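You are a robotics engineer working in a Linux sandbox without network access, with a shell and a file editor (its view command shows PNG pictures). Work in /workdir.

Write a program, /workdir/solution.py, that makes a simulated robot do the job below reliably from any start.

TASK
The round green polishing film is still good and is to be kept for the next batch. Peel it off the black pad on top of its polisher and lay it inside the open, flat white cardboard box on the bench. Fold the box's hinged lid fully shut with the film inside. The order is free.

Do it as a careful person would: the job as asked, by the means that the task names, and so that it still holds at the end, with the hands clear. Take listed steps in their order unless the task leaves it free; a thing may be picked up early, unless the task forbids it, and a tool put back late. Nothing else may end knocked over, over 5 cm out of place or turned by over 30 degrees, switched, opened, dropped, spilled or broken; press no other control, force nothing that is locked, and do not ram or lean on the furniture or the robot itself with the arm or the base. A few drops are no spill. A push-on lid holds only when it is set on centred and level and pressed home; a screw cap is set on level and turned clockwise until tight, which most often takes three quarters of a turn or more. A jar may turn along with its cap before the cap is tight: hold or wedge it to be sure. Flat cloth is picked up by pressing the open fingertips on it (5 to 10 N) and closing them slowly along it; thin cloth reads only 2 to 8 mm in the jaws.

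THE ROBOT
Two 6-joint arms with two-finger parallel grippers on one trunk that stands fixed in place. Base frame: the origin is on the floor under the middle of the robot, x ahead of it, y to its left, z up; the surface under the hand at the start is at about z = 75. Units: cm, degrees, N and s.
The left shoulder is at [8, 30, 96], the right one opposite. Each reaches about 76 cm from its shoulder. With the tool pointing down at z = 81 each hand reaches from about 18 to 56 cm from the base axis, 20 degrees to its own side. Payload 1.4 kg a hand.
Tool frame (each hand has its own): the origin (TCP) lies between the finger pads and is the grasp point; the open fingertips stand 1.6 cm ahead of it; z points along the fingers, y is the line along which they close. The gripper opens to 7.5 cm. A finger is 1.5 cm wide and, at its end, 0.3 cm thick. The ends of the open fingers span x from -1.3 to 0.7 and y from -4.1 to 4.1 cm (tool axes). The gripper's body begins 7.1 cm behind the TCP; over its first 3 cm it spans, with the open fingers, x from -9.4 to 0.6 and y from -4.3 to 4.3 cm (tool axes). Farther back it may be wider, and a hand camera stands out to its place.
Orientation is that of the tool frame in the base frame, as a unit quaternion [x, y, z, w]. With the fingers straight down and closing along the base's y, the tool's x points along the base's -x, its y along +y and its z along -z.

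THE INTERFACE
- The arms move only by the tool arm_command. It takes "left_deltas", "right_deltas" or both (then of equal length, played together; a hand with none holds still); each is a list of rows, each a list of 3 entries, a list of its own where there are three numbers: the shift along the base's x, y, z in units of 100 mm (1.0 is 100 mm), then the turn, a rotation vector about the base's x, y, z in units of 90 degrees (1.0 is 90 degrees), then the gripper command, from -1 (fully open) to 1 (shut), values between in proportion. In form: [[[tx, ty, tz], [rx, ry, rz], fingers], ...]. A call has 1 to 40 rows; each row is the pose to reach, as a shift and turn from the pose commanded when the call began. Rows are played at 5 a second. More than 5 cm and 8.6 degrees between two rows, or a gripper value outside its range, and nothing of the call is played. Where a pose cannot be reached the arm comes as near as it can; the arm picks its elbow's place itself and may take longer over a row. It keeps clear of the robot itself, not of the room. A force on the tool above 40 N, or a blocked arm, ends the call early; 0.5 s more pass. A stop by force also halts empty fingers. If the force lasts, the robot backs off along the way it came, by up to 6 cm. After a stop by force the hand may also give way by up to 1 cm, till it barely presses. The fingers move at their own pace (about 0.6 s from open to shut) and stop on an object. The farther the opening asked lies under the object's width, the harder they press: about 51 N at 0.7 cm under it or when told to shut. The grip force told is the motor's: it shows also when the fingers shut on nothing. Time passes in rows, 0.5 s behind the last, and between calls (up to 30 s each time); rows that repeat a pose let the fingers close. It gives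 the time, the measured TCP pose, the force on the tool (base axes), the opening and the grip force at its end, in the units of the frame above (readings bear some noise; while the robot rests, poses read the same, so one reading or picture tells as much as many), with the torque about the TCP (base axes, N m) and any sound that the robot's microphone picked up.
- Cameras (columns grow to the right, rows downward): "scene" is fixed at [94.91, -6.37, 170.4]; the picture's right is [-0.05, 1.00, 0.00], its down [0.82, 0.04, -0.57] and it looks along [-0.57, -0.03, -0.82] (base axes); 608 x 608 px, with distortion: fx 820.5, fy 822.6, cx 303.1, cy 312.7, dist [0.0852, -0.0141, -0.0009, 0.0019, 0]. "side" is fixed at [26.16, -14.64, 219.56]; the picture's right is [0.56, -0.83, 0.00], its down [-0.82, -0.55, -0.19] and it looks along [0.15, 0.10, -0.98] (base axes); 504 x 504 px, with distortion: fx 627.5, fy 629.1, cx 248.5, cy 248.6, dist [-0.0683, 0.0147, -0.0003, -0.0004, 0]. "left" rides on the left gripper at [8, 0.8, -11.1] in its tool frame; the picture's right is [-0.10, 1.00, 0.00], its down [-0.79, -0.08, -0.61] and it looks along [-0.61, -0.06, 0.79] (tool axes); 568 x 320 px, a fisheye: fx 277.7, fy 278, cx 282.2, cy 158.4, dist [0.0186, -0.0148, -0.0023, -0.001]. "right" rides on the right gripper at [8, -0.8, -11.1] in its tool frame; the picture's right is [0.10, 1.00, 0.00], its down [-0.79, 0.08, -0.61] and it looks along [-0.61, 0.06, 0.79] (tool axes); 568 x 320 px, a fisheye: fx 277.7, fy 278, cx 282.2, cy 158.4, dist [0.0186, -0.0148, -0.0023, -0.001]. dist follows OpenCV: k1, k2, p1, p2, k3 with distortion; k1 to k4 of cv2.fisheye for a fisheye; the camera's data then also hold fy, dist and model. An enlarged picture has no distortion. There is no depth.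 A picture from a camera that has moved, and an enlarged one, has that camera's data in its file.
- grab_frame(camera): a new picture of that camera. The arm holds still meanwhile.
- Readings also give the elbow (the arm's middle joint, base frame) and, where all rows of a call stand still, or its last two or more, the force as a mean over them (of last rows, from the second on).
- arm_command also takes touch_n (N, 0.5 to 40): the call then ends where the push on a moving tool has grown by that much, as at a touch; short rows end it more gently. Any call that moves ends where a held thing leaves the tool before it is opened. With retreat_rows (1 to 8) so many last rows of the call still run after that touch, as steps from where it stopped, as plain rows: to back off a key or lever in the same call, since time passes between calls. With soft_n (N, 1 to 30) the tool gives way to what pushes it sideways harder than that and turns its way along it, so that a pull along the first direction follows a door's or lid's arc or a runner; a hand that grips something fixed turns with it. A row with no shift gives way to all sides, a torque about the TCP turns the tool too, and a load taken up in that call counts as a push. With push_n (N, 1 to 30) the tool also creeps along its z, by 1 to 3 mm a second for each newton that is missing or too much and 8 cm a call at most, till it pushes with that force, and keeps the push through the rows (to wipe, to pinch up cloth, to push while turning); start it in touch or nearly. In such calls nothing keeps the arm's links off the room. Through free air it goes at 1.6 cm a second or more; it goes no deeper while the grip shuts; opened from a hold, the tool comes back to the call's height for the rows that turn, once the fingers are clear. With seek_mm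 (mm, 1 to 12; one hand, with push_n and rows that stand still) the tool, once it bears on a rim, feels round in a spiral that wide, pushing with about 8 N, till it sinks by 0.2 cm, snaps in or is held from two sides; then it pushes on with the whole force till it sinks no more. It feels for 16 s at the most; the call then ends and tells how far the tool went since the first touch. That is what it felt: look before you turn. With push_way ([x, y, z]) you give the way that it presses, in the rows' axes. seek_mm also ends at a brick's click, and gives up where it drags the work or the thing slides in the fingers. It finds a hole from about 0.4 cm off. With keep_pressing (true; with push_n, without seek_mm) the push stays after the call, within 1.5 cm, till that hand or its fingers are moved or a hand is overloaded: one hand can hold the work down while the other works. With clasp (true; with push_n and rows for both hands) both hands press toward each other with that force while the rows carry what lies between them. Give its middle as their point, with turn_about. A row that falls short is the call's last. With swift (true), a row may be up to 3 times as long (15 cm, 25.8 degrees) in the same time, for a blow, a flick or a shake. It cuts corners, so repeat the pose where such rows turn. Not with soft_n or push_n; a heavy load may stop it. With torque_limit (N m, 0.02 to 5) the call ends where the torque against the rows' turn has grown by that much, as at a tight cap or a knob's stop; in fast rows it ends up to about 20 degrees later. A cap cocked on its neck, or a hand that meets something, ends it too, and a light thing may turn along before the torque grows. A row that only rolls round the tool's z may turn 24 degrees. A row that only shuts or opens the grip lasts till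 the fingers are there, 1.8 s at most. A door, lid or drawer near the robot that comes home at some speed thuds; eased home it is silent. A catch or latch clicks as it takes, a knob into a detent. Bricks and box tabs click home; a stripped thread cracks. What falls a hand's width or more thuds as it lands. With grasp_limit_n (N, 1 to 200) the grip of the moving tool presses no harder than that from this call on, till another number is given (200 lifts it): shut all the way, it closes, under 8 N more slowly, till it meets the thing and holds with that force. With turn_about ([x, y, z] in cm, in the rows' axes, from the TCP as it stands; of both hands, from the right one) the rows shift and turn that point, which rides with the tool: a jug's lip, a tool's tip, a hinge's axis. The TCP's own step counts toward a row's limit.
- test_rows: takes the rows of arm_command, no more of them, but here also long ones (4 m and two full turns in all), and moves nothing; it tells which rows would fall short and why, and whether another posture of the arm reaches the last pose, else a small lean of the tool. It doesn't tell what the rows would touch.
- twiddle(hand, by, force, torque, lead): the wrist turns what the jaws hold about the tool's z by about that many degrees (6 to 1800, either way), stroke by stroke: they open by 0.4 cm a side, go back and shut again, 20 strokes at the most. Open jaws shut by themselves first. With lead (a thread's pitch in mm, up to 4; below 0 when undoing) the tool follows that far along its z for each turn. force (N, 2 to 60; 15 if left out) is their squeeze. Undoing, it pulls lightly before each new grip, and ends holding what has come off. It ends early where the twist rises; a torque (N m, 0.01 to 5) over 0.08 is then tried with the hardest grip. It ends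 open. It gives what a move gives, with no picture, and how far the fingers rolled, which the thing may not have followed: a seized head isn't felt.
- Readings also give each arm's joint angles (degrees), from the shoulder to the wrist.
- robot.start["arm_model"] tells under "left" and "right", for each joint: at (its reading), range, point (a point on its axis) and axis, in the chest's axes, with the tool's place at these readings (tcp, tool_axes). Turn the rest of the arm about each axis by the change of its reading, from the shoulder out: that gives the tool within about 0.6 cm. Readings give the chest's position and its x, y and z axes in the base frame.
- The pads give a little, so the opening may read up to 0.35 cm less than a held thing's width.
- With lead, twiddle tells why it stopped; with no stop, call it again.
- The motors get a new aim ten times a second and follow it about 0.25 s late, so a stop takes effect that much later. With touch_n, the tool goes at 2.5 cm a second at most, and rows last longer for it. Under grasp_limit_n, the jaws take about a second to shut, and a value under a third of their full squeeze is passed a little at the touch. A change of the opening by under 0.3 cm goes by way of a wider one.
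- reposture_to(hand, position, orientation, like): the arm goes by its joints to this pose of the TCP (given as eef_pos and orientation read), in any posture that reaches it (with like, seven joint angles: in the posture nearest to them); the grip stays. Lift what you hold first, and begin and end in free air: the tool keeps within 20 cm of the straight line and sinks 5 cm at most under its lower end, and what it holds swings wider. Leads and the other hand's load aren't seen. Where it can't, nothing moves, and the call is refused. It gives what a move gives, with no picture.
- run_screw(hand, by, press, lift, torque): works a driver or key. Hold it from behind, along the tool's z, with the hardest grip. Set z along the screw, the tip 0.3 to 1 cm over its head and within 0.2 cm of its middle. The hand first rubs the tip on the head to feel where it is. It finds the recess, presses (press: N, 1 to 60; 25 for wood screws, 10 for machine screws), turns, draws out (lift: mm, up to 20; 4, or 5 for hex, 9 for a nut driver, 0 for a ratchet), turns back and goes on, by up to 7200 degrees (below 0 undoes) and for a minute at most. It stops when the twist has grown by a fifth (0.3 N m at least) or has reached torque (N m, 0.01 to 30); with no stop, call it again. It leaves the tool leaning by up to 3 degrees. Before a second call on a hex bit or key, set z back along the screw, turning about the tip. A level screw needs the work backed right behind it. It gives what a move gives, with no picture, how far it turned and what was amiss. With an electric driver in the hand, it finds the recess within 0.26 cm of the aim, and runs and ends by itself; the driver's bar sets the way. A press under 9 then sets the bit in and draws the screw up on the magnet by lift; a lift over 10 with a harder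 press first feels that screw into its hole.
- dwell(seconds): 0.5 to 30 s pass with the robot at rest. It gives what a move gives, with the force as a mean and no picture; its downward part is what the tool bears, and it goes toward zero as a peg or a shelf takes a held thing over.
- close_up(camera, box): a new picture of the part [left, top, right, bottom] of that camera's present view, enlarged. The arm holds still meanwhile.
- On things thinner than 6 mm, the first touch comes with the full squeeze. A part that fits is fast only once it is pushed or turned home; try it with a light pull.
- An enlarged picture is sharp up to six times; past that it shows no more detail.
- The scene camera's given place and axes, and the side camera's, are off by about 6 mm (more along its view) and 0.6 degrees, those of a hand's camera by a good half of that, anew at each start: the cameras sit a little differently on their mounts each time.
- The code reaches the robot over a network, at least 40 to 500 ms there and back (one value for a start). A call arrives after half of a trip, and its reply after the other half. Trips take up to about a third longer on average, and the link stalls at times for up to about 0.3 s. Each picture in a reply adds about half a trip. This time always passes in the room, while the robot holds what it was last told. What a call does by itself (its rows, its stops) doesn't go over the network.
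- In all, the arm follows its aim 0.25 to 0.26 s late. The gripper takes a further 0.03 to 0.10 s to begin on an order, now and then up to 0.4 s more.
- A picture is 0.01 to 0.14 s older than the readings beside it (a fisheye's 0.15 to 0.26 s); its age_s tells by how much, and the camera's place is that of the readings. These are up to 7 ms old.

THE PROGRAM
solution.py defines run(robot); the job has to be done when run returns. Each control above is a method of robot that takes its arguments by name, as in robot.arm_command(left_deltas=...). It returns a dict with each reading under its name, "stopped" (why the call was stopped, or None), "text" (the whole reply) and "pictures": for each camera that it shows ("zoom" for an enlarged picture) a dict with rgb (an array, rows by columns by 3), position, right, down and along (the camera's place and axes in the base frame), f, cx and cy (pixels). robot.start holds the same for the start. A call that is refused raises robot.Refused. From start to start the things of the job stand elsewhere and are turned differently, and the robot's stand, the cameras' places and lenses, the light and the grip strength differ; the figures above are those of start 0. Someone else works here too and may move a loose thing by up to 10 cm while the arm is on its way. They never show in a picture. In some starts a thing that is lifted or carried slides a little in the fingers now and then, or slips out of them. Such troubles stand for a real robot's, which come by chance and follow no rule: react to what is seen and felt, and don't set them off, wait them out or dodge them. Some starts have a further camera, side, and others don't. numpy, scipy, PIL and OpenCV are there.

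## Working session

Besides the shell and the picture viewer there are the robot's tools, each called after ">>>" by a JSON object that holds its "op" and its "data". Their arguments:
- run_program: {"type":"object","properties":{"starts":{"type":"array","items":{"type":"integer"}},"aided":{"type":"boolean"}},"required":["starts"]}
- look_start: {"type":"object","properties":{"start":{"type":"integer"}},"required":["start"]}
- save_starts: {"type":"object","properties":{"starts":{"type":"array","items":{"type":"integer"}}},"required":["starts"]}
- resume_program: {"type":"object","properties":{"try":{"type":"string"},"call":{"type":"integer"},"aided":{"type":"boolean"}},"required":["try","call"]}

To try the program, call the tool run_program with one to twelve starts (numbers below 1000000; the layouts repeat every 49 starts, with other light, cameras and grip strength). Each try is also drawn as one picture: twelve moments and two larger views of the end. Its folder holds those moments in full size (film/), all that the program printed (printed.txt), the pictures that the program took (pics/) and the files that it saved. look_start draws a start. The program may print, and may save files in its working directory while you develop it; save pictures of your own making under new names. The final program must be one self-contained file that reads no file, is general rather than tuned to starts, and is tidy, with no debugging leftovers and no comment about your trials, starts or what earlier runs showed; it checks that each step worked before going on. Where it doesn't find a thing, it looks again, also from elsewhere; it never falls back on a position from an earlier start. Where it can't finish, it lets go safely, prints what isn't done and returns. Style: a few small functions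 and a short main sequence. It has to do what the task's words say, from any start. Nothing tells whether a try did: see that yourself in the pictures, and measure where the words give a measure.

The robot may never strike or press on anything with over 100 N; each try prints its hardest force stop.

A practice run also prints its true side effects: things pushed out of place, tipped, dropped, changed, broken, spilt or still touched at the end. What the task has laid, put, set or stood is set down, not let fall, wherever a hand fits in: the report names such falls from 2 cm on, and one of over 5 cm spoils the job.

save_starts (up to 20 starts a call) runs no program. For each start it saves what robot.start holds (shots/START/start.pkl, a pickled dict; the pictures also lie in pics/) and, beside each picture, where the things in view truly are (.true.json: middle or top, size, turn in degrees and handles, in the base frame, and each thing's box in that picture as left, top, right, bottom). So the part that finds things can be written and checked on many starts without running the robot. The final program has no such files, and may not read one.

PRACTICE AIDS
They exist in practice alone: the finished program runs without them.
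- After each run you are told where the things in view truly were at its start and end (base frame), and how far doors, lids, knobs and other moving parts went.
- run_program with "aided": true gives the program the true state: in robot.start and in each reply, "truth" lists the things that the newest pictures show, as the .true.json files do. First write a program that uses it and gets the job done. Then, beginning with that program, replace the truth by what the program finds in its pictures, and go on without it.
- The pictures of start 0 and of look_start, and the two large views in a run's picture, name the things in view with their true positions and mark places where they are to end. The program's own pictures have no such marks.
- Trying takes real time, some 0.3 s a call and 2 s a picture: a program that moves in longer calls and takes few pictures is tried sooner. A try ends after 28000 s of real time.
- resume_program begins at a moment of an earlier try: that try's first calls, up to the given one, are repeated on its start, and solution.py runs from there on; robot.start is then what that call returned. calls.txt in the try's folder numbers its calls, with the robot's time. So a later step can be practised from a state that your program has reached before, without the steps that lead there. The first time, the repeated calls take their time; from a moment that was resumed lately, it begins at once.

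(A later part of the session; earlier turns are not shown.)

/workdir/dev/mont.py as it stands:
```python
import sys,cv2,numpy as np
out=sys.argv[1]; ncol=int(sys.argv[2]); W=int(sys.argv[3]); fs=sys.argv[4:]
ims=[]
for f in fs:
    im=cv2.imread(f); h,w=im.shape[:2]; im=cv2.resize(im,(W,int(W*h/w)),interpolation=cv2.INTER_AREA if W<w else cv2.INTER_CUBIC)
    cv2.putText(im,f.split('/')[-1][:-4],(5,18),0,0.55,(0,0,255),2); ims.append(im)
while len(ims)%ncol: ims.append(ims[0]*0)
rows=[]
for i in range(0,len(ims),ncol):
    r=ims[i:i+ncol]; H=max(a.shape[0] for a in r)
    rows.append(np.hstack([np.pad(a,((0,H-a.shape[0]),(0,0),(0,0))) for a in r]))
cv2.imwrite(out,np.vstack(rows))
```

>>> {"op": "run_program", "data": {"starts": [0,13,16,19,23,29,34,7], "aided": true}}

```text
start 0: the program ran to its end; ended at 37 s after 18 calls; force stops 0; side effects: none; picture: runs/013_start0/film.png
truly, at the start (base frame, cm): polishing film middle [71.8, -6.9, 101.9]; lapping film box middle [44.7, -15.1, 75.7], turned -11.0 degrees; film box lid middle [46.7, -4.2, 82.3], turned to 125.0 degrees (shut 0.0, open 125.0); start key middle [55.4, 36.2, 87.0], slid to -0.0 (shut 0.0, open 0.1); waste water tub middle [51.0, -38.5, 80.0], turned -90.0 degrees; mains switch middle [53.4, 33.4, 78.5], turned to 12.0 degrees (shut -12.0, open 12.0); clear key middle [55.4, 38.4, 87.0], slid to -0.0 (shut 0.0, open 0.1); short-tailed cable coil middle [37.4, 42.3, 76.1], turned -90.0 degrees; down key middle [55.4, 42.9, 87.0], slid to -0.0 (shut 0.0, open 0.1); up key middle [55.4, 45.1, 87.0], slid to -0.0 (shut 0.0, open 0.1); mains switch middle [53.9, -15.2, 78.5], turned to 12.0 degrees (shut -12.0, open 12.0); mode key middle [55.4, 47.4, 87.0], slid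 to -0.0 (shut 0.0, open 0.1); start key middle [55.9, -12.5, 87.0], slid to -0.0 (shut 0.0, open 0.1); bottle cap middle [56.3, 11.7, 90.2], turned -70.0 degrees; masking tape roll middle [59.4, 22.3, 76.0], turned -60.0 degrees; front right clamp lever middle [59.7, 32.4, 104.3], turned to 112.0 degrees (shut 0.0, open 115.0)
truly, at the end (base frame, cm): polishing film middle [71.8, -6.9, 101.9]; lapping film box middle [44.7, -15.1, 75.7], turned -11.0 degrees; film box lid middle [46.7, -4.2, 82.3], turned to 125.0 degrees (shut 0.0, open 125.0); mains switch middle [53.9, -15.2, 78.5], turned to 12.0 degrees (shut -12.0, open 12.0); start key middle [55.9, -12.5, 87.0], slid to -0.0 (shut 0.0, open 0.1); clear key middle [55.9, -10.3, 87.0], slid to -0.0 (shut 0.0, open 0.1); jog key middle [56.0, -8.0, 87.0], slid to -0.0 (shut 0.0, open 0.1); down key middle [56.0, -5.8, 87.0], slid to -0.0 (shut 0.0, open 0.1); up key middle [56.0, -3.5, 87.0], slid to -0.0 (shut 0.0, open 0.1); mode key middle [56.1, -1.3, 87.0], slid to -0.0 (shut 0.0, open 0.1); waste water tub middle [51.0, -38.5, 80.0], turned -90.0 degrees; short-tailed cable coil middle [37.4, 42.3, 76.1], turned -90.0 degrees; water bottle middle [56.3, 11.7, 82.8], turned -70.0 degrees; second fibre polisher middle [68.6, -7.2, 91.2], turned -91.0 degrees; front right clamp lever middle [61.9, -17.9, 104.3], turned to 0.0 degrees (shut 0.0, open 115.0); bottle cap middle [56.3, 11.7, 90.2], turned -70.0 degrees
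truly, parts that move: film box lid turns from 0 (shut) to 125 (open) degrees: 125 at the start, 125 to 125 on the way, 125 at the end; start key slides from 0 (shut) to 1 (open) mm: -0 at the start, -0 to -0 on the way, -0 at the end; mains switch turns from -12 (shut) to 12 (open) degrees: 12 at the start, 12 to 12 on the way, 12 at the end; clear key slides from 0 (shut) to 1 (open) mm: -0 at the start, -0 to -0 on the way, -0 at the end; down key slides from 0 (shut) to 1 (open) mm: -0 at the start, -0 to -0 on the way, -0 at the end; up key slides from 0 (shut) to 1 (open) mm: -0 at the start, -0 to -0 on the way, -0 at the end; mains switch turns from -12 (shut) to 12 (open) degrees: 12 at the start, 12 to 12 on the way, 12 at the end; mode key slides from 0 (shut) to 1 (open) mm: -0 at the start, -0 to -0 on the way, -0 at the end

start 13: the program ran to its end; ended at 33 s after 18 calls; force stops 0; side effects: none; picture: runs/013_start13/film.png
truly, at the start (base frame, cm): polishing film middle [71.8, 3.1, 101.9]; lapping film box middle [43.9, 6.2, 75.7], turned 83.0 degrees; film box lid middle [32.9, 7.5, 82.3], turned to 125.0 degrees (shut 0.0, open 125.0); waste water tub middle [51.0, -28.5, 80.0], turned -90.0 degrees; bottle cap middle [56.3, 21.7, 90.2], turned -70.0 degrees; water bottle middle [56.3, 21.7, 82.8], turned -70.0 degrees; mains switch middle [53.4, 43.4, 78.5], turned to 12.0 degrees (shut -12.0, open 12.0); start key middle [55.4, 46.2, 87.0], slid to -0.0 (shut 0.0, open 0.1); masking tape roll middle [59.4, 32.3, 76.0], turned -60.0 degrees; clear key middle [55.4, 48.4, 87.0], slid to -0.0 (shut 0.0, open 0.1); short-tailed cable coil middle [37.4, 52.3, 76.1], turned -90.0 degrees; jog key middle [55.4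, 50.6, 87.0], slid to -0.0 (shut 0.0, open 0.1); mode key middle [56.1, 8.7, 87.0], slid to -0.0 (shut 0.0, open 0.1); down key middle [55.4, 52.9, 87.0], slid to -0.0 (shut 0.0, open 0.1); front right clamp lever middle [59.7, 42.4, 104.3], turned to 112.0 degrees (shut 0.0, open 115.0); bottle cap middle [66.0, -40.5, 90.2], turned -70.0 degrees
truly, at the end (base frame, cm): polishing film middle [71.8, 3.1, 101.9]; lapping film box middle [43.9, 6.2, 75.7], turned 83.0 degrees; film box lid middle [32.9, 7.5, 82.3], turned to 125.0 degrees (shut 0.0, open 125.0); mains switch middle [53.9, -5.2, 78.5], turned to 12.0 degrees (shut -12.0, open 12.0); down key middle [56.0, 4.2, 87.0], slid to -0.0 (shut 0.0, open 0.1); jog key middle [56.0, 2.0, 87.0], slid to -0.0 (shut 0.0, open 0.1); up key middle [56.0, 6.5, 87.0], slid to -0.0 (shut 0.0, open 0.1); clear key middle [55.9, -0.3, 87.0], slid to -0.0 (shut 0.0, open 0.1); mode key middle [56.1, 8.7, 87.0], slid to -0.0 (shut 0.0, open 0.1); start key middle [55.9, -2.5, 87.0], slid to -0.0 (shut 0.0, open 0.1); water bottle middle [56.3, 21.7, 82.8], turned -70.0 degrees; bottle cap middle [56.3, 21.7, 90.2], turned -70.0 degrees; second fibre polisher middle [68.6, 2.8, 91.2], turned -91.0 degrees; front left clamp lever middle [61.4, 13.6, 104.3], turned to 0.0 degrees (shut 0.0, open 115.0); masking tape roll middle [59.4, 32.3, 76.0], turned -60.0 degrees; waste water tub middle [51.0, -28.5, 80.0], turned -90.0 degrees
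truly, parts that move: film box lid turns from 0 (shut) to 125 (open) degrees: 125 at the start, 125 to 125 on the way, 125 at the end; mains switch turns from -12 (shut) to 12 (open) degrees: 12 at the start, 12 to 12 on the way, 12 at the end; start key slides from 0 (shut) to 1 (open) mm: -0 at the start, -0 to -0 on the way, -0 at the end; clear key slides from 0 (shut) to 1 (open) mm: -0 at the start, -0 to -0 on the way, -0 at the end; jog key slides from 0 (shut) to 1 (open) mm: -0 at the start, -0 to -0 on the way, -0 at the end; mode key slides from 0 (shut) to 1 (open) mm: -0 at the start, -0 to -0 on the way, -0 at the end; down key slides from 0 (shut) to 1 (open) mm: -0 at the start, -0 to -0 on the way, -0 at the end; front right clamp lever turns from 0 (shut) to 115 (open) degrees: 112 at the start, 0 to 112 on the way, 0 at the end

start 16: the program ran to its end; ended at 30 s after 18 calls; force stops 0; side effects: none; picture: runs/013_start16/film.png
truly, at the start (base frame, cm): polishing film middle [76.9, 24.6, 101.9]; lapping film box middle [54.0, 3.7, 75.7], turned 141.0 degrees; film box lid middle [47.0, -4.9, 82.3], turned to 125.0 degrees (shut 0.0, open 125.0); bottle cap middle [52.8, 26.9, 90.2], turned -25.0 degrees; start key middle [34.8, 43.5, 87.0], slid to -0.0 (shut 0.0, open 0.1); mains switch middle [35.4, 40.2, 78.5], turned to 12.0 degrees (shut -12.0, open 12.0); water bottle middle [52.8, 26.9, 82.8], turned -25.0 degrees; masking tape roll middle [47.4, 36.6, 76.0], turned -15.0 degrees; clear key middle [33.2, 45.1, 87.0], slid to -0.0 (shut 0.0, open 0.1); jog key middle [31.6, 46.7, 87.0], slid to -0.0 (shut 0.0, open 0.1); down key middle [30.1, 48.3, 87.0], slid to -0.0 (shut 0.0, open 0.1); front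 right clamp lever middle [40.5, 43.9, 104.3], turned to 112.0 degrees (shut 0.0, open 115.0); mode key middle [26.9, 51.4, 87.0], slid to -0.0 (shut 0.0, open 0.1); mode key middle [61.8, 17.5, 87.0], slid to -0.0 (shut 0.0, open 0.1); short-tailed cable coil middle [17.7, 35.1, 76.1], turned -45.0 degrees; rubber polishing pad middle [60.2, 45.6, 81.5], turned -48.0 degrees
truly, at the end (base frame, cm): polishing film middle [76.9, 24.6, 101.9]; lapping film box middle [54.0, 3.7, 75.7], turned 141.0 degrees; film box lid middle [47.0, -4.9, 82.3], turned to 125.0 degrees (shut 0.0, open 125.0); mode key middle [61.8, 17.5, 87.0], slid to -0.0 (shut 0.0, open 0.1); up key middle [63.3, 15.9, 87.0], slid to -0.0 (shut 0.0, open 0.1); down key middle [64.9, 14.3, 87.0], slid to -0.0 (shut 0.0, open 0.1); jog key middle [66.5, 12.7, 87.0], slid to -0.0 (shut 0.0, open 0.1); clear key middle [68.0, 11.1, 87.0], slid to -0.0 (shut 0.0, open 0.1); mains switch middle [70.1, 6.1, 78.5], turned to 12.0 degrees (shut -12.0, open 12.0); start key middle [69.6, 9.5, 87.0], slid to -0.0 (shut 0.0, open 0.1); water bottle middle [52.8, 26.9, 82.8], turned -25.0 degrees; bottle cap middle [52.8, 26.9, 90.2], turned -25.0 degrees; second fibre polisher middle [74.8, 22.2, 91.2], turned -46.0 degrees; masking tape roll middle [47.4, 36.6, 76.0], turned -15.0 degrees; front left clamp lever middle [62.1, 24.8, 104.3], turned to 0.0 degrees (shut 0.0, open 115.0); clear plastic bag middle [67.5, 37.7, 82.4]
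truly, parts that move: film box lid turns from 0 (shut) to 125 (open) degrees: 125 at the start, 125 to 125 on the way, 125 at the end; start key slides from 0 (shut) to 1 (open) mm: -0 at the start, -0 to -0 on the way, -0 at the end; mains switch turns from -12 (shut) to 12 (open) degrees: 12 at the start, 12 to 12 on the way, 12 at the end; clear key slides from 0 (shut) to 1 (open) mm: -0 at the start, -0 to -0 on the way, -0 at the end; jog key slides from 0 (shut) to 1 (open) mm: -0 at the start, -0 to -0 on the way, -0 at the end; down key slides from 0 (shut) to 1 (open) mm: -0 at the start, -0 to -0 on the way, -0 at the end; front right clamp lever turns from 0 (shut) to 115 (open) degrees: 112 at the start, 0 to 112 on the way, 0 at the end; mode key slides from 0 (shut) to 1 (open) mm: -0 at the start, -0 to -0 on the way, -0 at the end

start 19: the program ran to its end; ended at 29 s after 18 calls; force stops 0; side effects: none; picture: runs/013_start19/film.png
truly, at the start (base frame, cm): polishing film middle [74.1, -27.4, 101.9]; lapping film box middle [58.7, -1.4, 75.7], turned 33.0 degrees; film box lid middle [52.6, 7.8, 82.3], turned to 125.0 degrees (shut 0.0, open 125.0); waste water tub middle [37.1, -35.0, 80.0], turned -135.0 degrees; mains switch middle [55.6, -20.6, 78.5], turned to 12.0 degrees (shut -12.0, open 12.0); start key middle [59.0, -20.1, 87.0], slid to -0.0 (shut 0.0, open 0.1); clear key middle [60.6, -18.5, 87.0], slid to -0.0 (shut 0.0, open 0.1); bottle cap middle [39.2, -54.1, 90.2], turned -115.0 degrees; front right clamp lever middle [59.4, -28.1, 104.3], turned to 0.0 degrees (shut 0.0, open 115.0); water bottle middle [39.2, -54.1, 82.8], turned -115.0 degrees; jog key middle [62.2, -17.0, 87.0], slid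 to -0.0 (shut 0.0, open 0.1); lint-free wipe middle [53.8, -47.1, 75.1]; down key middle [63.8, -15.4, 87.0], slid to -0.0 (shut 0.0, open 0.1); up key middle [65.4, -13.8, 87.0], slid to -0.0 (shut 0.0, open 0.1); mode key middle [67.0, -12.3, 87.0], slid to -0.0 (shut 0.0, open 0.1); second fibre polisher middle [71.7, -25.3, 91.2], turned -136.0 degrees
truly, at the end (base frame, cm): polishing film middle [74.1, -27.4, 101.9]; lapping film box middle [65.8, 4.1, 75.7], turned 60.0 degrees; film box lid middle [56.2, 9.7, 82.3], turned to 125.0 degrees (shut 0.0, open 125.0); up key middle [65.4, -13.8, 87.0], slid to -0.0 (shut 0.0, open 0.1); down key middle [63.8, -15.4, 87.0], slid to -0.0 (shut 0.0, open 0.1); mode key middle [67.0, -12.3, 87.0], slid to -0.0 (shut 0.0, open 0.1); jog key middle [62.2, -17.0, 87.0], slid to -0.0 (shut 0.0, open 0.1); mains switch middle [55.6, -20.6, 78.5], turned to 12.0 degrees (shut -12.0, open 12.0); clear key middle [60.6, -18.5, 87.0], slid to -0.0 (shut 0.0, open 0.1); start key middle [59.0, -20.1, 87.0], slid to -0.0 (shut 0.0, open 0.1); water bottle middle [76.4, -3.3, 82.8], turned -115.0 degrees; bottle cap middle [76.4, -3.3, 90.2], turned -115.0 degrees; second fibre polisher middle [71.7, -25.3, 91.2], turned -136.0 degrees; masking tape roll middle [86.0, 2.1, 76.0], turned -105.0 degrees; front left clamp lever middle [74.3, -12.6, 104.3], turned to 0.0 degrees (shut 0.0, open 115.0); clear plastic bag middle [87.2, -18.0, 82.4]
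truly, parts that move: film box lid turns from 0 (shut) to 125 (open) degrees: 125 at the start, 125 to 125 on the way, 125 at the end; mains switch turns from -12 (shut) to 12 (open) degrees: 12 at the start, 12 to 12 on the way, 12 at the end; start key slides from 0 (shut) to 1 (open) mm: -0 at the start, -0 to -0 on the way, -0 at the end; clear key slides from 0 (shut) to 1 (open) mm: -0 at the start, -0 to -0 on the way, -0 at the end; front right clamp lever turns from 0 (shut) to 115 (open) degrees: 0 at the start, 0 to 0 on the way, 0 at the end; jog key slides from 0 (shut) to 1 (open) mm: -0 at the start, -0 to -0 on the way, -0 at the end; down key slides from 0 (shut) to 1 (open) mm: -0 at the start, -0 to -0 on the way, -0 at the end; up key slides from 0 (shut) to 1 (open) mm: -0 at the start, -0 to -0 on the way, -0 at the end

start 23: the program ran to its end; ended at 29 s after 18 calls; force stops 0; side effects: none; picture: runs/013_start23/film.png
truly, at the start (base frame, cm): polishing film middle [66.8, 3.1, 101.9]; lapping film box middle [38.9, -3.7, 75.7], turned -165.0 degrees; film box lid middle [41.8, -14.4, 82.3], turned to 125.0 degrees (shut 0.0, open 125.0); waste water tub middle [46.0, -28.5, 80.0], turned -90.0 degrees; bottle cap middle [51.3, 21.7, 90.2], turned -70.0 degrees; water bottle middle [51.3, 21.7, 82.8], turned -70.0 degrees; mains switch middle [48.4, 43.4, 78.5], turned to 12.0 degrees (shut -12.0, open 12.0); masking tape roll middle [54.4, 32.3, 76.0], turned -60.0 degrees; start key middle [50.4, 46.2, 87.0], slid to -0.0 (shut 0.0, open 0.1); clear key middle [50.4, 48.4, 87.0], slid to -0.0 (shut 0.0, open 0.1); jog key middle [50.4, 50.6, 87.0], slid to -0.0 (shut 0.0, open 0.1); bottle cap middle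 [61.0, -40.5, 90.2], turned -70.0 degrees; mode key middle [51.1, 8.7, 87.0], slid to -0.0 (shut 0.0, open 0.1); water bottle middle [61.0, -40.5, 82.8], turned -70.0 degrees; front right clamp lever middle [54.7, 42.4, 104.3], turned to 112.0 degrees (shut 0.0, open 115.0); down key middle [50.4, 52.9, 87.0], slid to -0.0 (shut 0.0, open 0.1)
truly, at the end (base frame, cm): polishing film middle [66.8, 3.1, 101.9]; lapping film box middle [38.9, -3.7, 75.7], turned -165.0 degrees; film box lid middle [41.8, -14.4, 82.3], turned to 125.0 degrees (shut 0.0, open 125.0); mains switch middle [48.9, -5.2, 78.5], turned to 12.0 degrees (shut -12.0, open 12.0); jog key middle [51.0, 2.0, 87.0], slid to -0.0 (shut 0.0, open 0.1); clear key middle [50.9, -0.3, 87.0], slid to -0.0 (shut 0.0, open 0.1); down key middle [51.0, 4.2, 87.0], slid to -0.0 (shut 0.0, open 0.1); start key middle [50.9, -2.5, 87.0], slid to -0.0 (shut 0.0, open 0.1); up key middle [51.0, 6.5, 87.0], slid to -0.0 (shut 0.0, open 0.1); mode key middle [51.1, 8.7, 87.0], slid to -0.0 (shut 0.0, open 0.1); water bottle middle [51.3, 21.7, 82.8], turned -70.0 degrees; bottle cap middle [51.3, 21.7, 90.2], turned -70.0 degrees; second fibre polisher middle [63.6, 2.8, 91.2], turned -91.0 degrees; waste water tub middle [46.0, -28.5, 80.0], turned -90.0 degrees; front right clamp lever middle [56.9, -7.9, 104.3], turned to 0.0 degrees (shut 0.0, open 115.0); front left clamp lever middle [56.4, 13.6, 104.3], turned to 0.0 degrees (shut 0.0, open 115.0)
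truly, parts that move: film box lid turns from 0 (shut) to 125 (open) degrees: 125 at the start, 125 to 125 on the way, 125 at the end; mains switch turns from -12 (shut) to 12 (open) degrees: 12 at the start, 12 to 12 on the way, 12 at the end; start key slides from 0 (shut) to 1 (open) mm: -0 at the start, -0 to -0 on the way, -0 at the end; clear key slides from 0 (shut) to 1 (open) mm: -0 at the start, -0 to -0 on the way, -0 at the end; jog key slides from 0 (shut) to 1 (open) mm: -0 at the start, -0 to -0 on the way, -0 at the end; mode key slides from 0 (shut) to 1 (open) mm: -0 at the start, -0 to -0 on the way, -0 at the end; front right clamp lever turns from 0 (shut) to 115 (open) degrees: 112 at the start, 0 to 112 on the way, 0 at the end; down key slides from 0 (shut) to 1 (open) mm: -0 at the start, -0 to -0 on the way, -0 at the end

start 29: the program ran to its end; ended at 32 s after 18 calls; force stops 0; side effects: none; picture: runs/013_start29/film.png
truly, at the start (base frame, cm): polishing film middle [66.8, -1.9, 101.9]; lapping film box middle [35.3, -0.8, 75.7], turned -180.0 degrees; film box lid middle [35.4, -11.9, 82.3], turned to 125.0 degrees (shut 0.0, open 125.0); waste water tub middle [46.0, -33.5, 80.0], turned -90.0 degrees; mains switch middle [48.4, 38.4, 78.5], turned to 12.0 degrees (shut -12.0, open 12.0); bottle cap middle [51.3, 16.7, 90.2], turned -70.0 degrees; jog key middle [50.4, 45.6, 87.0], slid to -0.0 (shut 0.0, open 0.1); water bottle middle [51.3, 16.7, 82.8], turned -70.0 degrees; masking tape roll middle [54.4, 27.3, 76.0], turned -60.0 degrees; down key middle [50.4, 47.9, 87.0], slid to -0.0 (shut 0.0, open 0.1); short-tailed cable coil middle [32.4, 47.3, 76.1], turned -90.0 degrees; up key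 middle [50.4, 50.1, 87.0], slid to -0.0 (shut 0.0, open 0.1); front right clamp lever middle [54.7, 37.4, 104.3], turned to 112.0 degrees (shut 0.0, open 115.0); mains switch middle [48.9, -10.2, 78.5], turned to 12.0 degrees (shut -12.0, open 12.0); mode key middle [50.4, 52.4, 87.0], slid to -0.0 (shut 0.0, open 0.1); start key middle [50.9, -7.5, 87.0], slid to -0.0 (shut 0.0, open 0.1)
truly, at the end (base frame, cm): polishing film middle [66.8, -1.9, 101.9]; lapping film box middle [35.3, -0.8, 75.7], turned -180.0 degrees; film box lid middle [35.4, -11.9, 82.3], turned to 125.0 degrees (shut 0.0, open 125.0); up key middle [51.0, 1.5, 87.0], slid to -0.0 (shut 0.0, open 0.1); mode key middle [51.1, 3.7, 87.0], slid to -0.0 (shut 0.0, open 0.1); down key middle [51.0, -0.8, 87.0], slid to -0.0 (shut 0.0, open 0.1); mains switch middle [48.9, -10.2, 78.5], turned to 12.0 degrees (shut -12.0, open 12.0); jog key middle [51.0, -3.0, 87.0], slid to -0.0 (shut 0.0, open 0.1); clear key middle [50.9, -5.3, 87.0], slid to -0.0 (shut 0.0, open 0.1); start key middle [50.9, -7.5, 87.0], slid to -0.0 (shut 0.0, open 0.1); water bottle middle [51.3, 16.7, 82.8], turned -70.0 degrees; short-tailed cable coil middle [32.4, 47.3, 76.1], turned -90.0 degrees; bottle cap middle [51.3, 16.7, 90.2], turned -70.0 degrees; jog key middle [50.4, 45.6, 87.0], slid to -0.0 (shut 0.0, open 0.1); down key middle [50.4, 47.9, 87.0], slid to -0.0 (shut 0.0, open 0.1); up key middle [50.4, 50.1, 87.0], slid to -0.0 (shut 0.0, open 0.1)
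truly, parts that move: film box lid turns from 0 (shut) to 125 (open) degrees: 125 at the start, 125 to 125 on the way, 125 at the end; mains switch turns from -12 (shut) to 12 (open) degrees: 12 at the start, 12 to 12 on the way, 12 at the end; jog key slides from 0 (shut) to 1 (open) mm: -0 at the start, -0 to -0 on the way, -0 at the end; down key slides from 0 (shut) to 1 (open) mm: -0 at the start, -0 to -0 on the way, -0 at the end; up key slides from 0 (shut) to 1 (open) mm: -0 at the start, -0 to -0 on the way, -0 at the end; front right clamp lever turns from 0 (shut) to 115 (open) degrees: 112 at the start, 0 to 112 on the way, 0 at the end; mains switch turns from -12 (shut) to 12 (open) degrees: 12 at the start, 12 to 12 on the way, 12 at the end; mode key slides from 0 (shut) to 1 (open) mm: -0 at the start, -0 to -0 on the way, -0 at the end

start 34: the program ran to its end; ended at 32 s after 18 calls; force stops 0; side effects: none; picture: runs/013_start34/film.png
truly, at the start (base frame, cm): polishing film middle [71.8, -6.9, 101.9]; lapping film box middle [43.7, -5.2, 75.7], turned 0.0 degrees; film box lid middle [43.6, 5.9, 82.3], turned to 125.0 degrees (shut 0.0, open 125.0); start key middle [55.4, 36.2, 87.0], slid to -0.0 (shut 0.0, open 0.1); waste water tub middle [51.0, -38.5, 80.0], turned -90.0 degrees; mains switch middle [53.4, 33.4, 78.5], turned to 12.0 degrees (shut -12.0, open 12.0); short-tailed cable coil middle [37.4, 42.3, 76.1], turned -90.0 degrees; down key middle [55.4, 42.9, 87.0], slid to -0.0 (shut 0.0, open 0.1); up key middle [55.4, 45.1, 87.0], slid to -0.0 (shut 0.0, open 0.1); mains switch middle [53.9, -15.2, 78.5], turned to 12.0 degrees (shut -12.0, open 12.0); mode key middle [55.4, 47.4, 87.0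], slid to -0.0 (shut 0.0, open 0.1); start key middle [55.9, -12.5, 87.0], slid to -0.0 (shut 0.0, open 0.1); masking tape roll middle [59.4, 22.3, 76.0], turned -60.0 degrees; bottle cap middle [56.3, 11.7, 90.2], turned -70.0 degrees; front right clamp lever middle [59.7, 32.4, 104.3], turned to 112.0 degrees (shut 0.0, open 115.0); water bottle middle [56.3, 11.7, 82.8], turned -70.0 degrees
truly, at the end (base frame, cm): polishing film middle [71.8, -6.9, 101.9]; lapping film box middle [46.1, 0.4, 75.7], turned 12.0 degrees; film box lid middle [43.7, 11.3, 82.3], turned to 125.0 degrees (shut 0.0, open 125.0); mains switch middle [53.9, -15.2, 78.5], turned to 12.0 degrees (shut -12.0, open 12.0); down key middle [56.0, -5.8, 87.0], slid to -0.0 (shut 0.0, open 0.1); jog key middle [56.0, -8.0, 87.0], slid to -0.0 (shut 0.0, open 0.1); up key middle [56.0, -3.5, 87.0], slid to -0.0 (shut 0.0, open 0.1); clear key middle [55.9, -10.3, 87.0], slid to -0.0 (shut 0.0, open 0.1); mode key middle [56.1, -1.3, 87.0], slid to -0.0 (shut 0.0, open 0.1); start key middle [55.9, -12.5, 87.0], slid to -0.0 (shut 0.0, open 0.1); water bottle middle [56.3, 11.7, 82.8], turned -70.0 degrees; bottle cap middle [56.3, 11.7, 90.2], turned -70.0 degrees; short-tailed cable coil middle [37.4, 42.3, 76.1], turned -90.0 degrees; second fibre polisher middle [68.6, -7.2, 91.2], turned -91.0 degrees; down key middle [55.4, 42.9, 87.0], slid to -0.0 (shut 0.0, open 0.1); up key middle [55.4, 45.1, 87.0], slid to -0.0 (shut 0.0, open 0.1)
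truly, parts that move: film box lid turns from 0 (shut) to 125 (open) degrees: 125 at the start, 125 to 125 on the way, 125 at the end; start key slides from 0 (shut) to 1 (open) mm: -0 at the start, -0 to -0 on the way, -0 at the end; mains switch turns from -12 (shut) to 12 (open) degrees: 12 at the start, 12 to 12 on the way, 12 at the end; down key slides from 0 (shut) to 1 (open) mm: -0 at the start, -0 to -0 on the way, -0 at the end; up key slides from 0 (shut) to 1 (open) mm: -0 at the start, -0 to -0 on the way, -0 at the end; mains switch turns from -12 (shut) to 12 (open) degrees: 12 at the start, 12 to 12 on the way, 12 at the end; mode key slides from 0 (shut) to 1 (open) mm: -0 at the start, -0 to -0 on the way, -0 at the end; front right clamp lever turns from 0 (shut) to 115 (open) degrees: 112 at the start, 0 to 112 on the way, 0 at the end

start 7: the program ran to its end; ended at 27 s after 18 calls; force stops 0; side effects: none; picture: runs/013_start7/film.png
truly, at the start (base frame, cm): polishing film middle [61.8, 3.1, 101.9]; lapping film box middle [31.4, 4.7, 75.7], turned -179.0 degrees; film box lid middle [31.7, -6.4, 82.3], turned to 125.0 degrees (shut 0.0, open 125.0); waste water tub middle [41.0, -28.5, 80.0], turned -90.0 degrees; bottle cap middle [46.3, 21.7, 90.2], turned -70.0 degrees; water bottle middle [46.3, 21.7, 82.8], turned -70.0 degrees; masking tape roll middle [49.4, 32.3, 76.0], turned -60.0 degrees; mains switch middle [43.4, 43.4, 78.5], turned to 12.0 degrees (shut -12.0, open 12.0); start key middle [45.4, 46.2, 87.0], slid to -0.0 (shut 0.0, open 0.1); bottle cap middle [56.0, -40.5, 90.2], turned -70.0 degrees; clear key middle [45.4, 48.4, 87.0], slid to -0.0 (shut 0.0, open 0.1); water bottle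 middle [56.0, -40.5, 82.8], turned -70.0 degrees; jog key middle [45.4, 50.6, 87.0], slid to -0.0 (shut 0.0, open 0.1); mode key middle [46.1, 8.7, 87.0], slid to -0.0 (shut 0.0, open 0.1); front right clamp lever middle [49.7, 42.4, 104.3], turned to 112.0 degrees (shut 0.0, open 115.0); down key middle [45.4, 52.9, 87.0], slid to -0.0 (shut 0.0, open 0.1)
truly, at the end (base frame, cm): polishing film middle [61.8, 3.1, 101.9]; lapping film box middle [31.4, 4.7, 75.7], turned -179.0 degrees; film box lid middle [31.7, -6.4, 82.3], turned to 125.0 degrees (shut 0.0, open 125.0); mode key middle [46.1, 8.7, 87.0], slid to -0.0 (shut 0.0, open 0.1); up key middle [46.0, 6.5, 87.0], slid to -0.0 (shut 0.0, open 0.1); down key middle [46.0, 4.2, 87.0], slid to -0.0 (shut 0.0, open 0.1); jog key middle [46.0, 2.0, 87.0], slid to -0.0 (shut 0.0, open 0.1); mains switch middle [43.9, -5.2, 78.5], turned to 12.0 degrees (shut -12.0, open 12.0); clear key middle [45.9, -0.3, 87.0], slid to -0.0 (shut 0.0, open 0.1); start key middle [45.9, -2.5, 87.0], slid to -0.0 (shut 0.0, open 0.1); water bottle middle [46.3, 21.7, 82.8], turned -70.0 degrees; bottle cap middle [46.3, 21.7, 90.2], turned -70.0 degrees; waste water tub middle [41.0, -28.5, 80.0], turned -90.0 degrees; second fibre polisher middle [58.6, 2.8, 91.2], turned -91.0 degrees; bottle cap middle [56.0, -40.5, 90.2], turned -70.0 degrees; masking tape roll middle [49.4, 32.3, 76.0], turned -60.0 degrees
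truly, parts that move: film box lid turns from 0 (shut) to 125 (open) degrees: 125 at the start, 125 to 125 on the way, 125 at the end; mains switch turns from -12 (shut) to 12 (open) degrees: 12 at the start, 12 to 12 on the way, 12 at the end; start key slides from 0 (shut) to 1 (open) mm: -0 at the start, -0 to -0 on the way, -0 at the end; clear key slides from 0 (shut) to 1 (open) mm: -0 at the start, -0 to -0 on the way, -0 at the end; jog key slides from 0 (shut) to 1 (open) mm: -0 at the start, -0 to -0 on the way, -0 at the end; mode key slides from 0 (shut) to 1 (open) mm: -0 at the start, -0 to -0 on the way, -0 at the end; front right clamp lever turns from 0 (shut) to 115 (open) degrees: 112 at the start, 0 to 112 on the way, 0 at the end; down key slides from 0 (shut) to 1 (open) mm: -0 at the start, -0 to -0 on the way, -0 at the end
```

```bash
cd /workdir; ls runs/013_start19/pics; cat runs/013_start19/log.txt | cut -c1-200; python3 dev/mont.py dev/m.png 4 480 $(for s in 19 34 23 13; do ls runs/013_start$s/pics/*_{left,right}.png 2>/dev/null| grep -v 000_; done)
```

```text
000_left.json
000_left.png
000_right.json
000_right.png
000_scene.json
000_scene.png
000_side.json
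000_side.png
007_right.json
007_right.png
008_zoom.json
008_zoom.png
011_right.json
011_right.png
012_zoom.json
012_zoom.png
019_right.json
019_right.png
020_zoom.json
020_zoom.png
022_right.json
022_right.png
run:262 l t 2.7 cmd [ 31.    29.99 101.  ] p [ 31.2   29.99 101.1 ] dR [ 0.2  0.1 -0.2] w 0.0 F [ 5.2 -0.4  2.6]  
run:262 r t 5.3 cmd [ 31.   -29.81 101.  ] p [ 31.27 -29.74 101.  ] dR [ 0.1 -0.3  0.2] w 0.0 F [-0.7 -0.6 -0.5]  
run:263 l t 8.5 cmd [ 26.48  44.34 101.  ] p [ 26.72  44.39 101.08] dR [ 0.  -0.3 -0.4] w 0.0 F [2.  1.2 2.1]  
run:266 r t 12.6 cmd [ 49.58 -18.78 104.  ] p [ 49.23 -19.13 103.88] dR [-0.1  0.7 -0.2] w 0.0 F [-5.5 -2.4 -2.2]  
run:269 r t 15.3 cmd [ 41.97 -28.63 112.  ] p [ 42.02 -28.46 111.95] dR [0.1 0.7 0.3] w 0.0 F [1.9 1.6 1.6]  
run:269 r t 17.3 cmd [ 57.11 -28.05 113.9 ] p [ 56.87 -27.95 113.94] dR [ 0.4 -0.3 -0.1] w 0.0 F [-5.4 -0.9 -3.7]  
run:270 r t 19.5 cmd [ 41.97 -28.63 112.  ] p [ 42.27 -28.61 112.4 ] dR [ 0.3 -0.6  0.2] w 0.0 F [ 2.5 -0.1  2.6]  
run:271 r t 21.9 cmd [ 49.58 -18.78 104.  ] p [ 49.53 -19.09 104.07] dR [-0.3 -0.5 -0.3] w 0.0 F [-5.9 -2.7 -3.9]  
(270, 40, np.float64(2.1347913758082395))
run:278 r t 24.4 cmd [56.03 -3.19 93.19] p [55.87 -3.57 93.32] dR [-0.4  0.3 -0.6] w 0.0 F [-5.5 -4.3 -0.3]  
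run:278 r t 26.6 cmd [56.03 -3.19 86.19] p [56.14 -3.29 86.97] dR [ 0.2 -0.4 -0.4] w 0.0 F [0.6 0.2 2.2]  
run:279 r t 28.8 cmd [55.46 -3.58 79.5 ] p [55.63 -3.54 80.24] dR [ 0.2 -0.3 -0.4] w 0.0 F [-0.7  0.   2.6]  
```

View /workdir/dev/m.png

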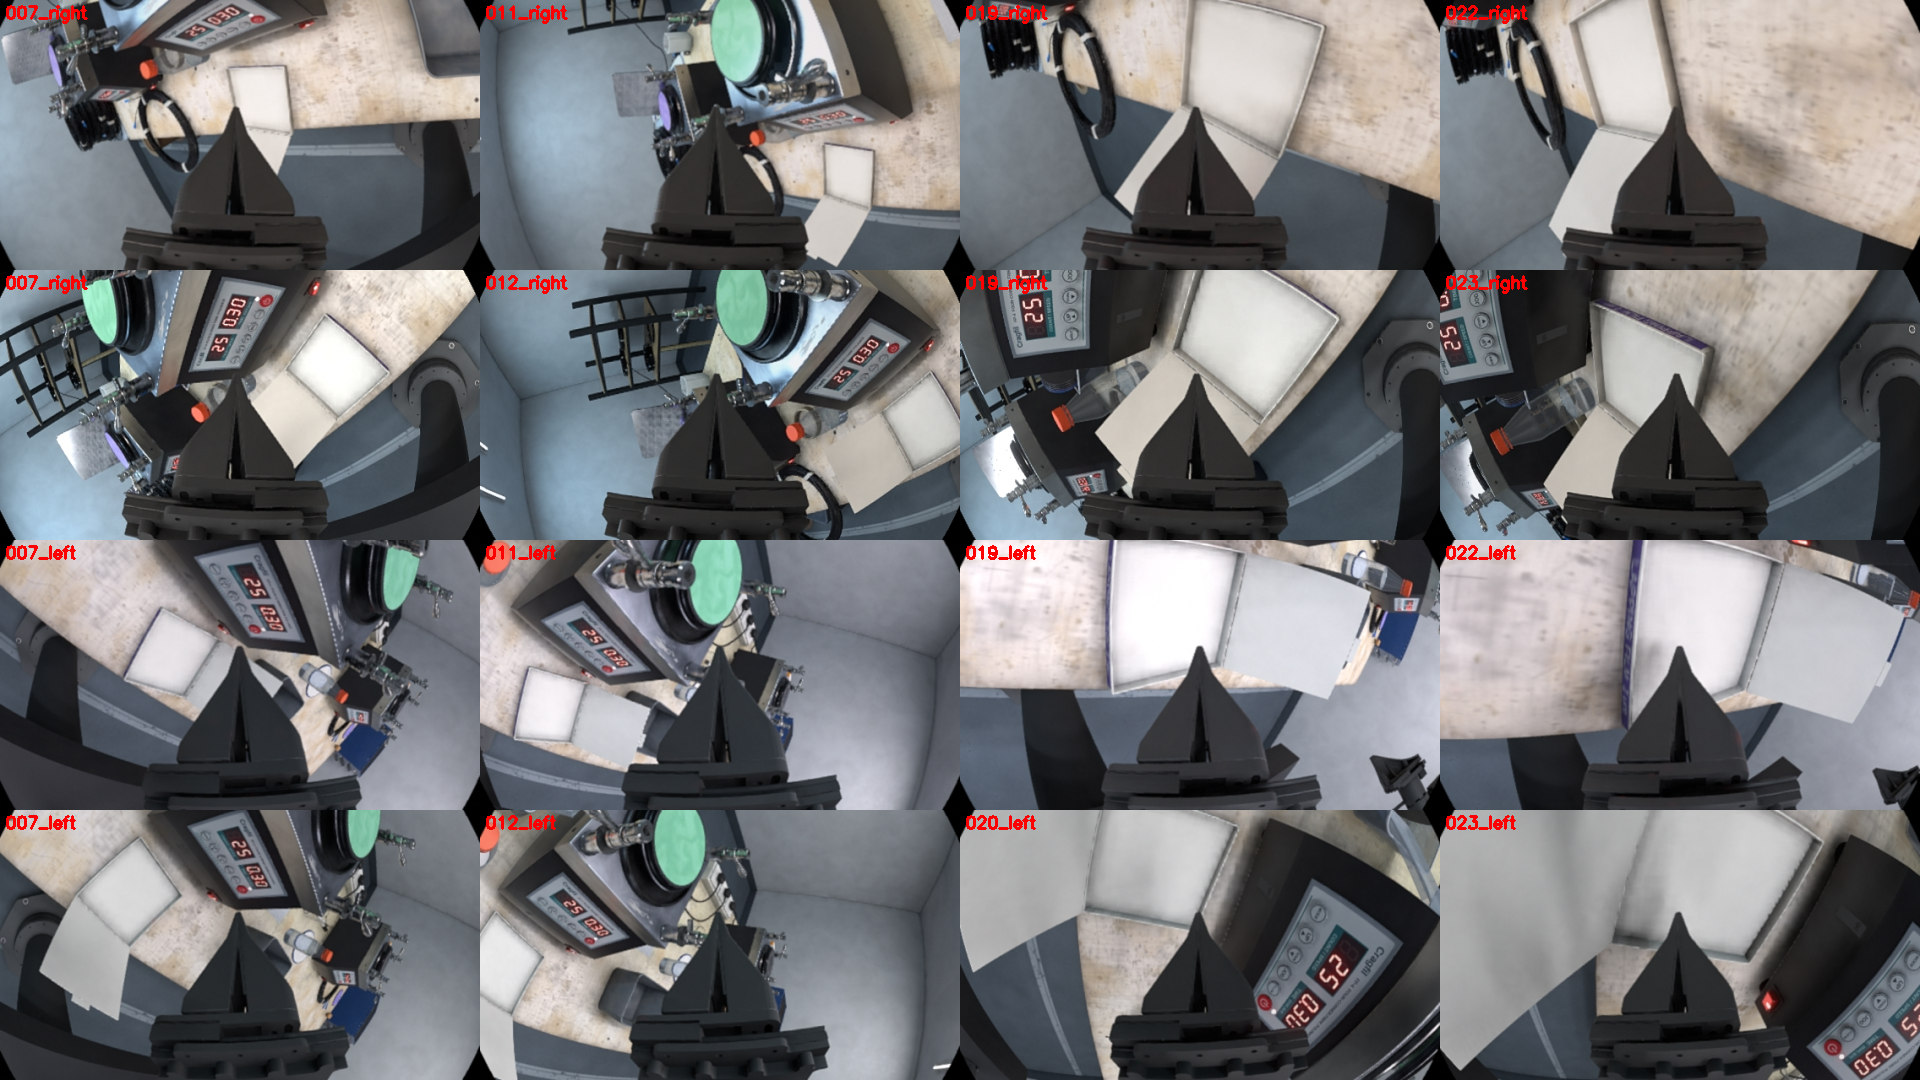

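```bash
cd /workdir; ls runs/013_start19/film; tail -8 runs/013_start19/calls.txt | cut -c1-200; python3 dev/mont.py dev/m.png 4 450 $(ls runs/013_start19/film/* | sort | tail -6 | head -4) $(ls runs/013_start34/film/* | sort | tail -6 | head -4) runs/013_start{19,34,23,7}/pics/00[89]_zoom.png;  cat runs/013_start19/pics/008_zoom.json; python3 -c "
import cv2;print(cv2.imread('runs/013_start19/pics/008_zoom.png').shape,cv2.imread('runs/013_start19/pics/020_zoom.png').shape)"
```

```text
00_0s.png
01_0s.png
02_5s.png
03_5s.png
04_13s.png
05_13s.png
06_20s.png
07_20s.png
08_27s.png
09_27s.png
10_29s.png
11_29s.png
11 19.5 s arm_command
12 21.9 s arm_command
13 24.4 s arm_command
14 26.6 s arm_command
15 26.6 s grab_frame
16 26.8 s close_up
17 28.8 s arm_command
18 28.9 s grab_frame
{"position": [45.36, -28.29, 113.15], "right": [-0.743, -0.2868, -0.6048], "down": [-0.6123, 0.6562, 0.4409], "along": [0.2704, 0.698, -0.6631], "f": 600.6, "cx": 200.6, "cy": 401.5, "age_s": 0.161}(568, 568, 3) (568, 568, 3)
```

View /workdir/dev/m.png

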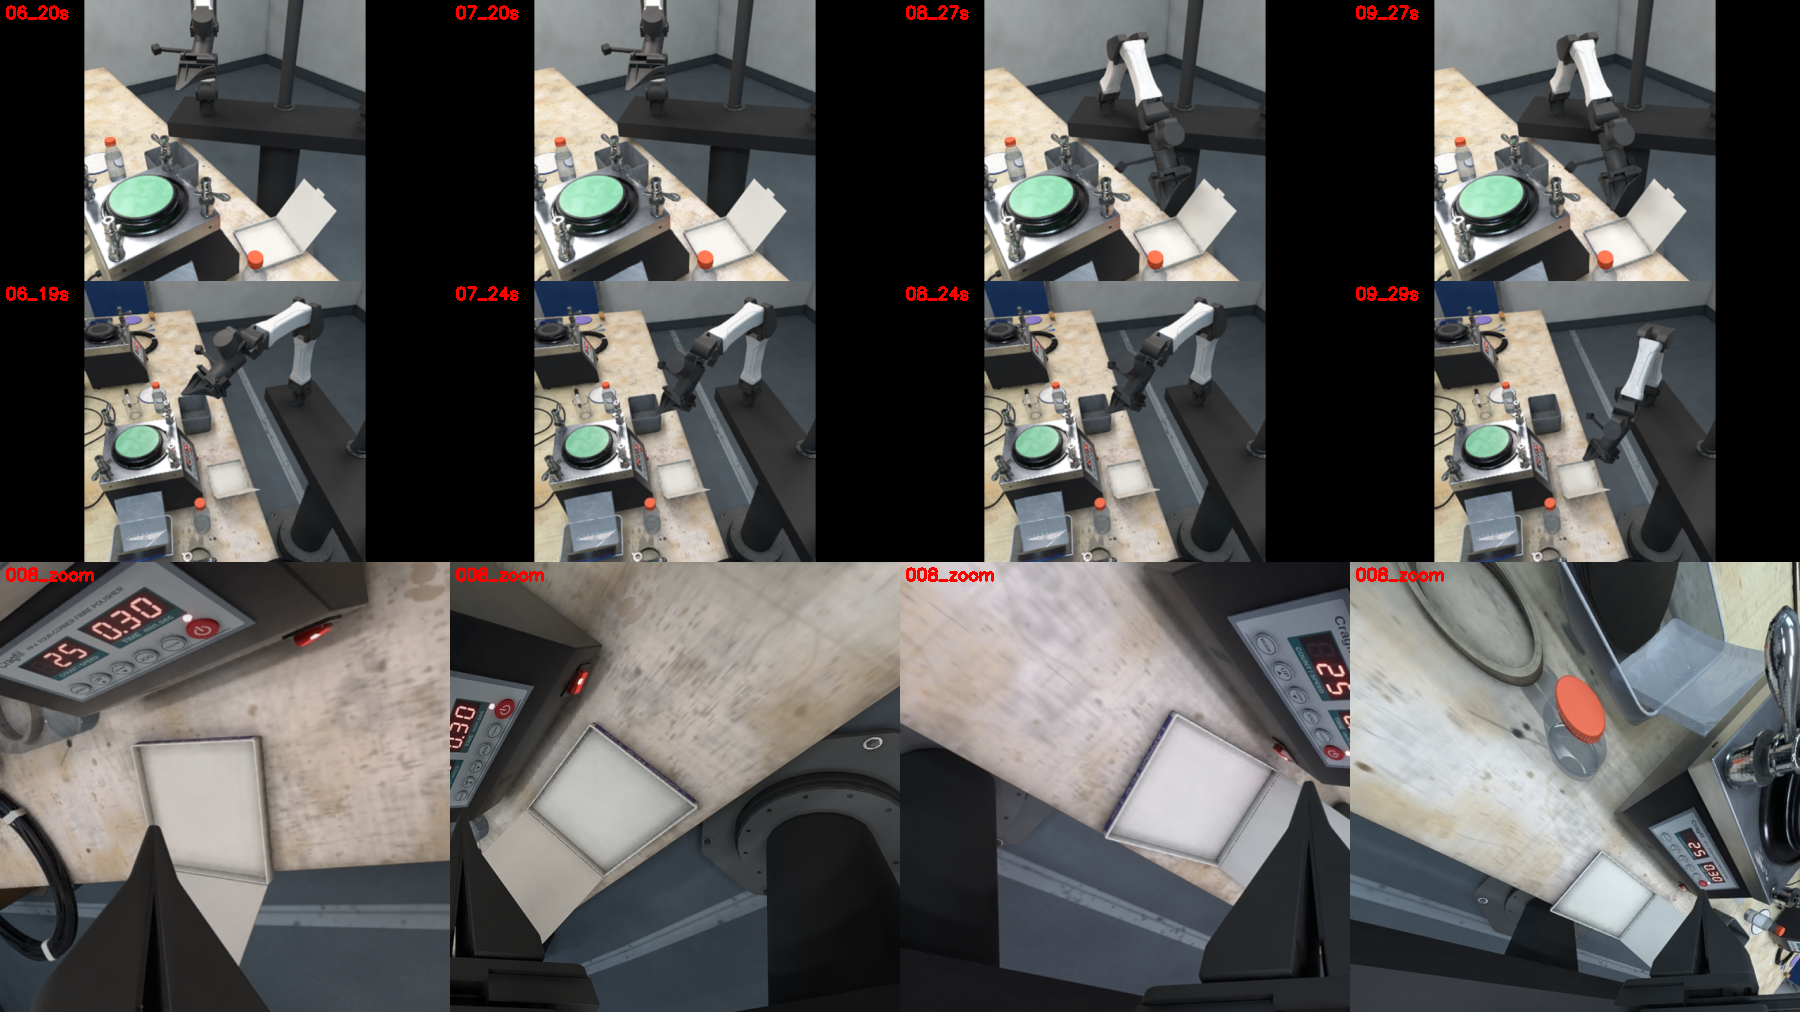

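```bash
cd /workdir; python3 - <<'E'
import cv2,numpy as np,glob
fs=[]
for s in (0,16,29,7,23,13):
    f=sorted(x for x in glob.glob(f'runs/013_start{s}/pics/*.png') if '000_' not in x and 'zoom' not in x)
    fs+= [f[0],f[2]]
print(' '.join(fs))
import os; os.system('python3 dev/mont.py dev/m.png 2 900 '+' '.join(fs[:8]))
E
```

```text
runs/013_start0/pics/007_right.png runs/013_start0/pics/019_right.png runs/013_start16/pics/007_left.png runs/013_start16/pics/019_left.png runs/013_start29/pics/007_right.png runs/013_start29/pics/019_right.png runs/013_start7/pics/007_left.png runs/013_start7/pics/019_left.png runs/013_start23/pics/007_left.png runs/013_start23/pics/019_left.png runs/013_start13/pics/007_left.png runs/013_start13/pics/020_left.png
```

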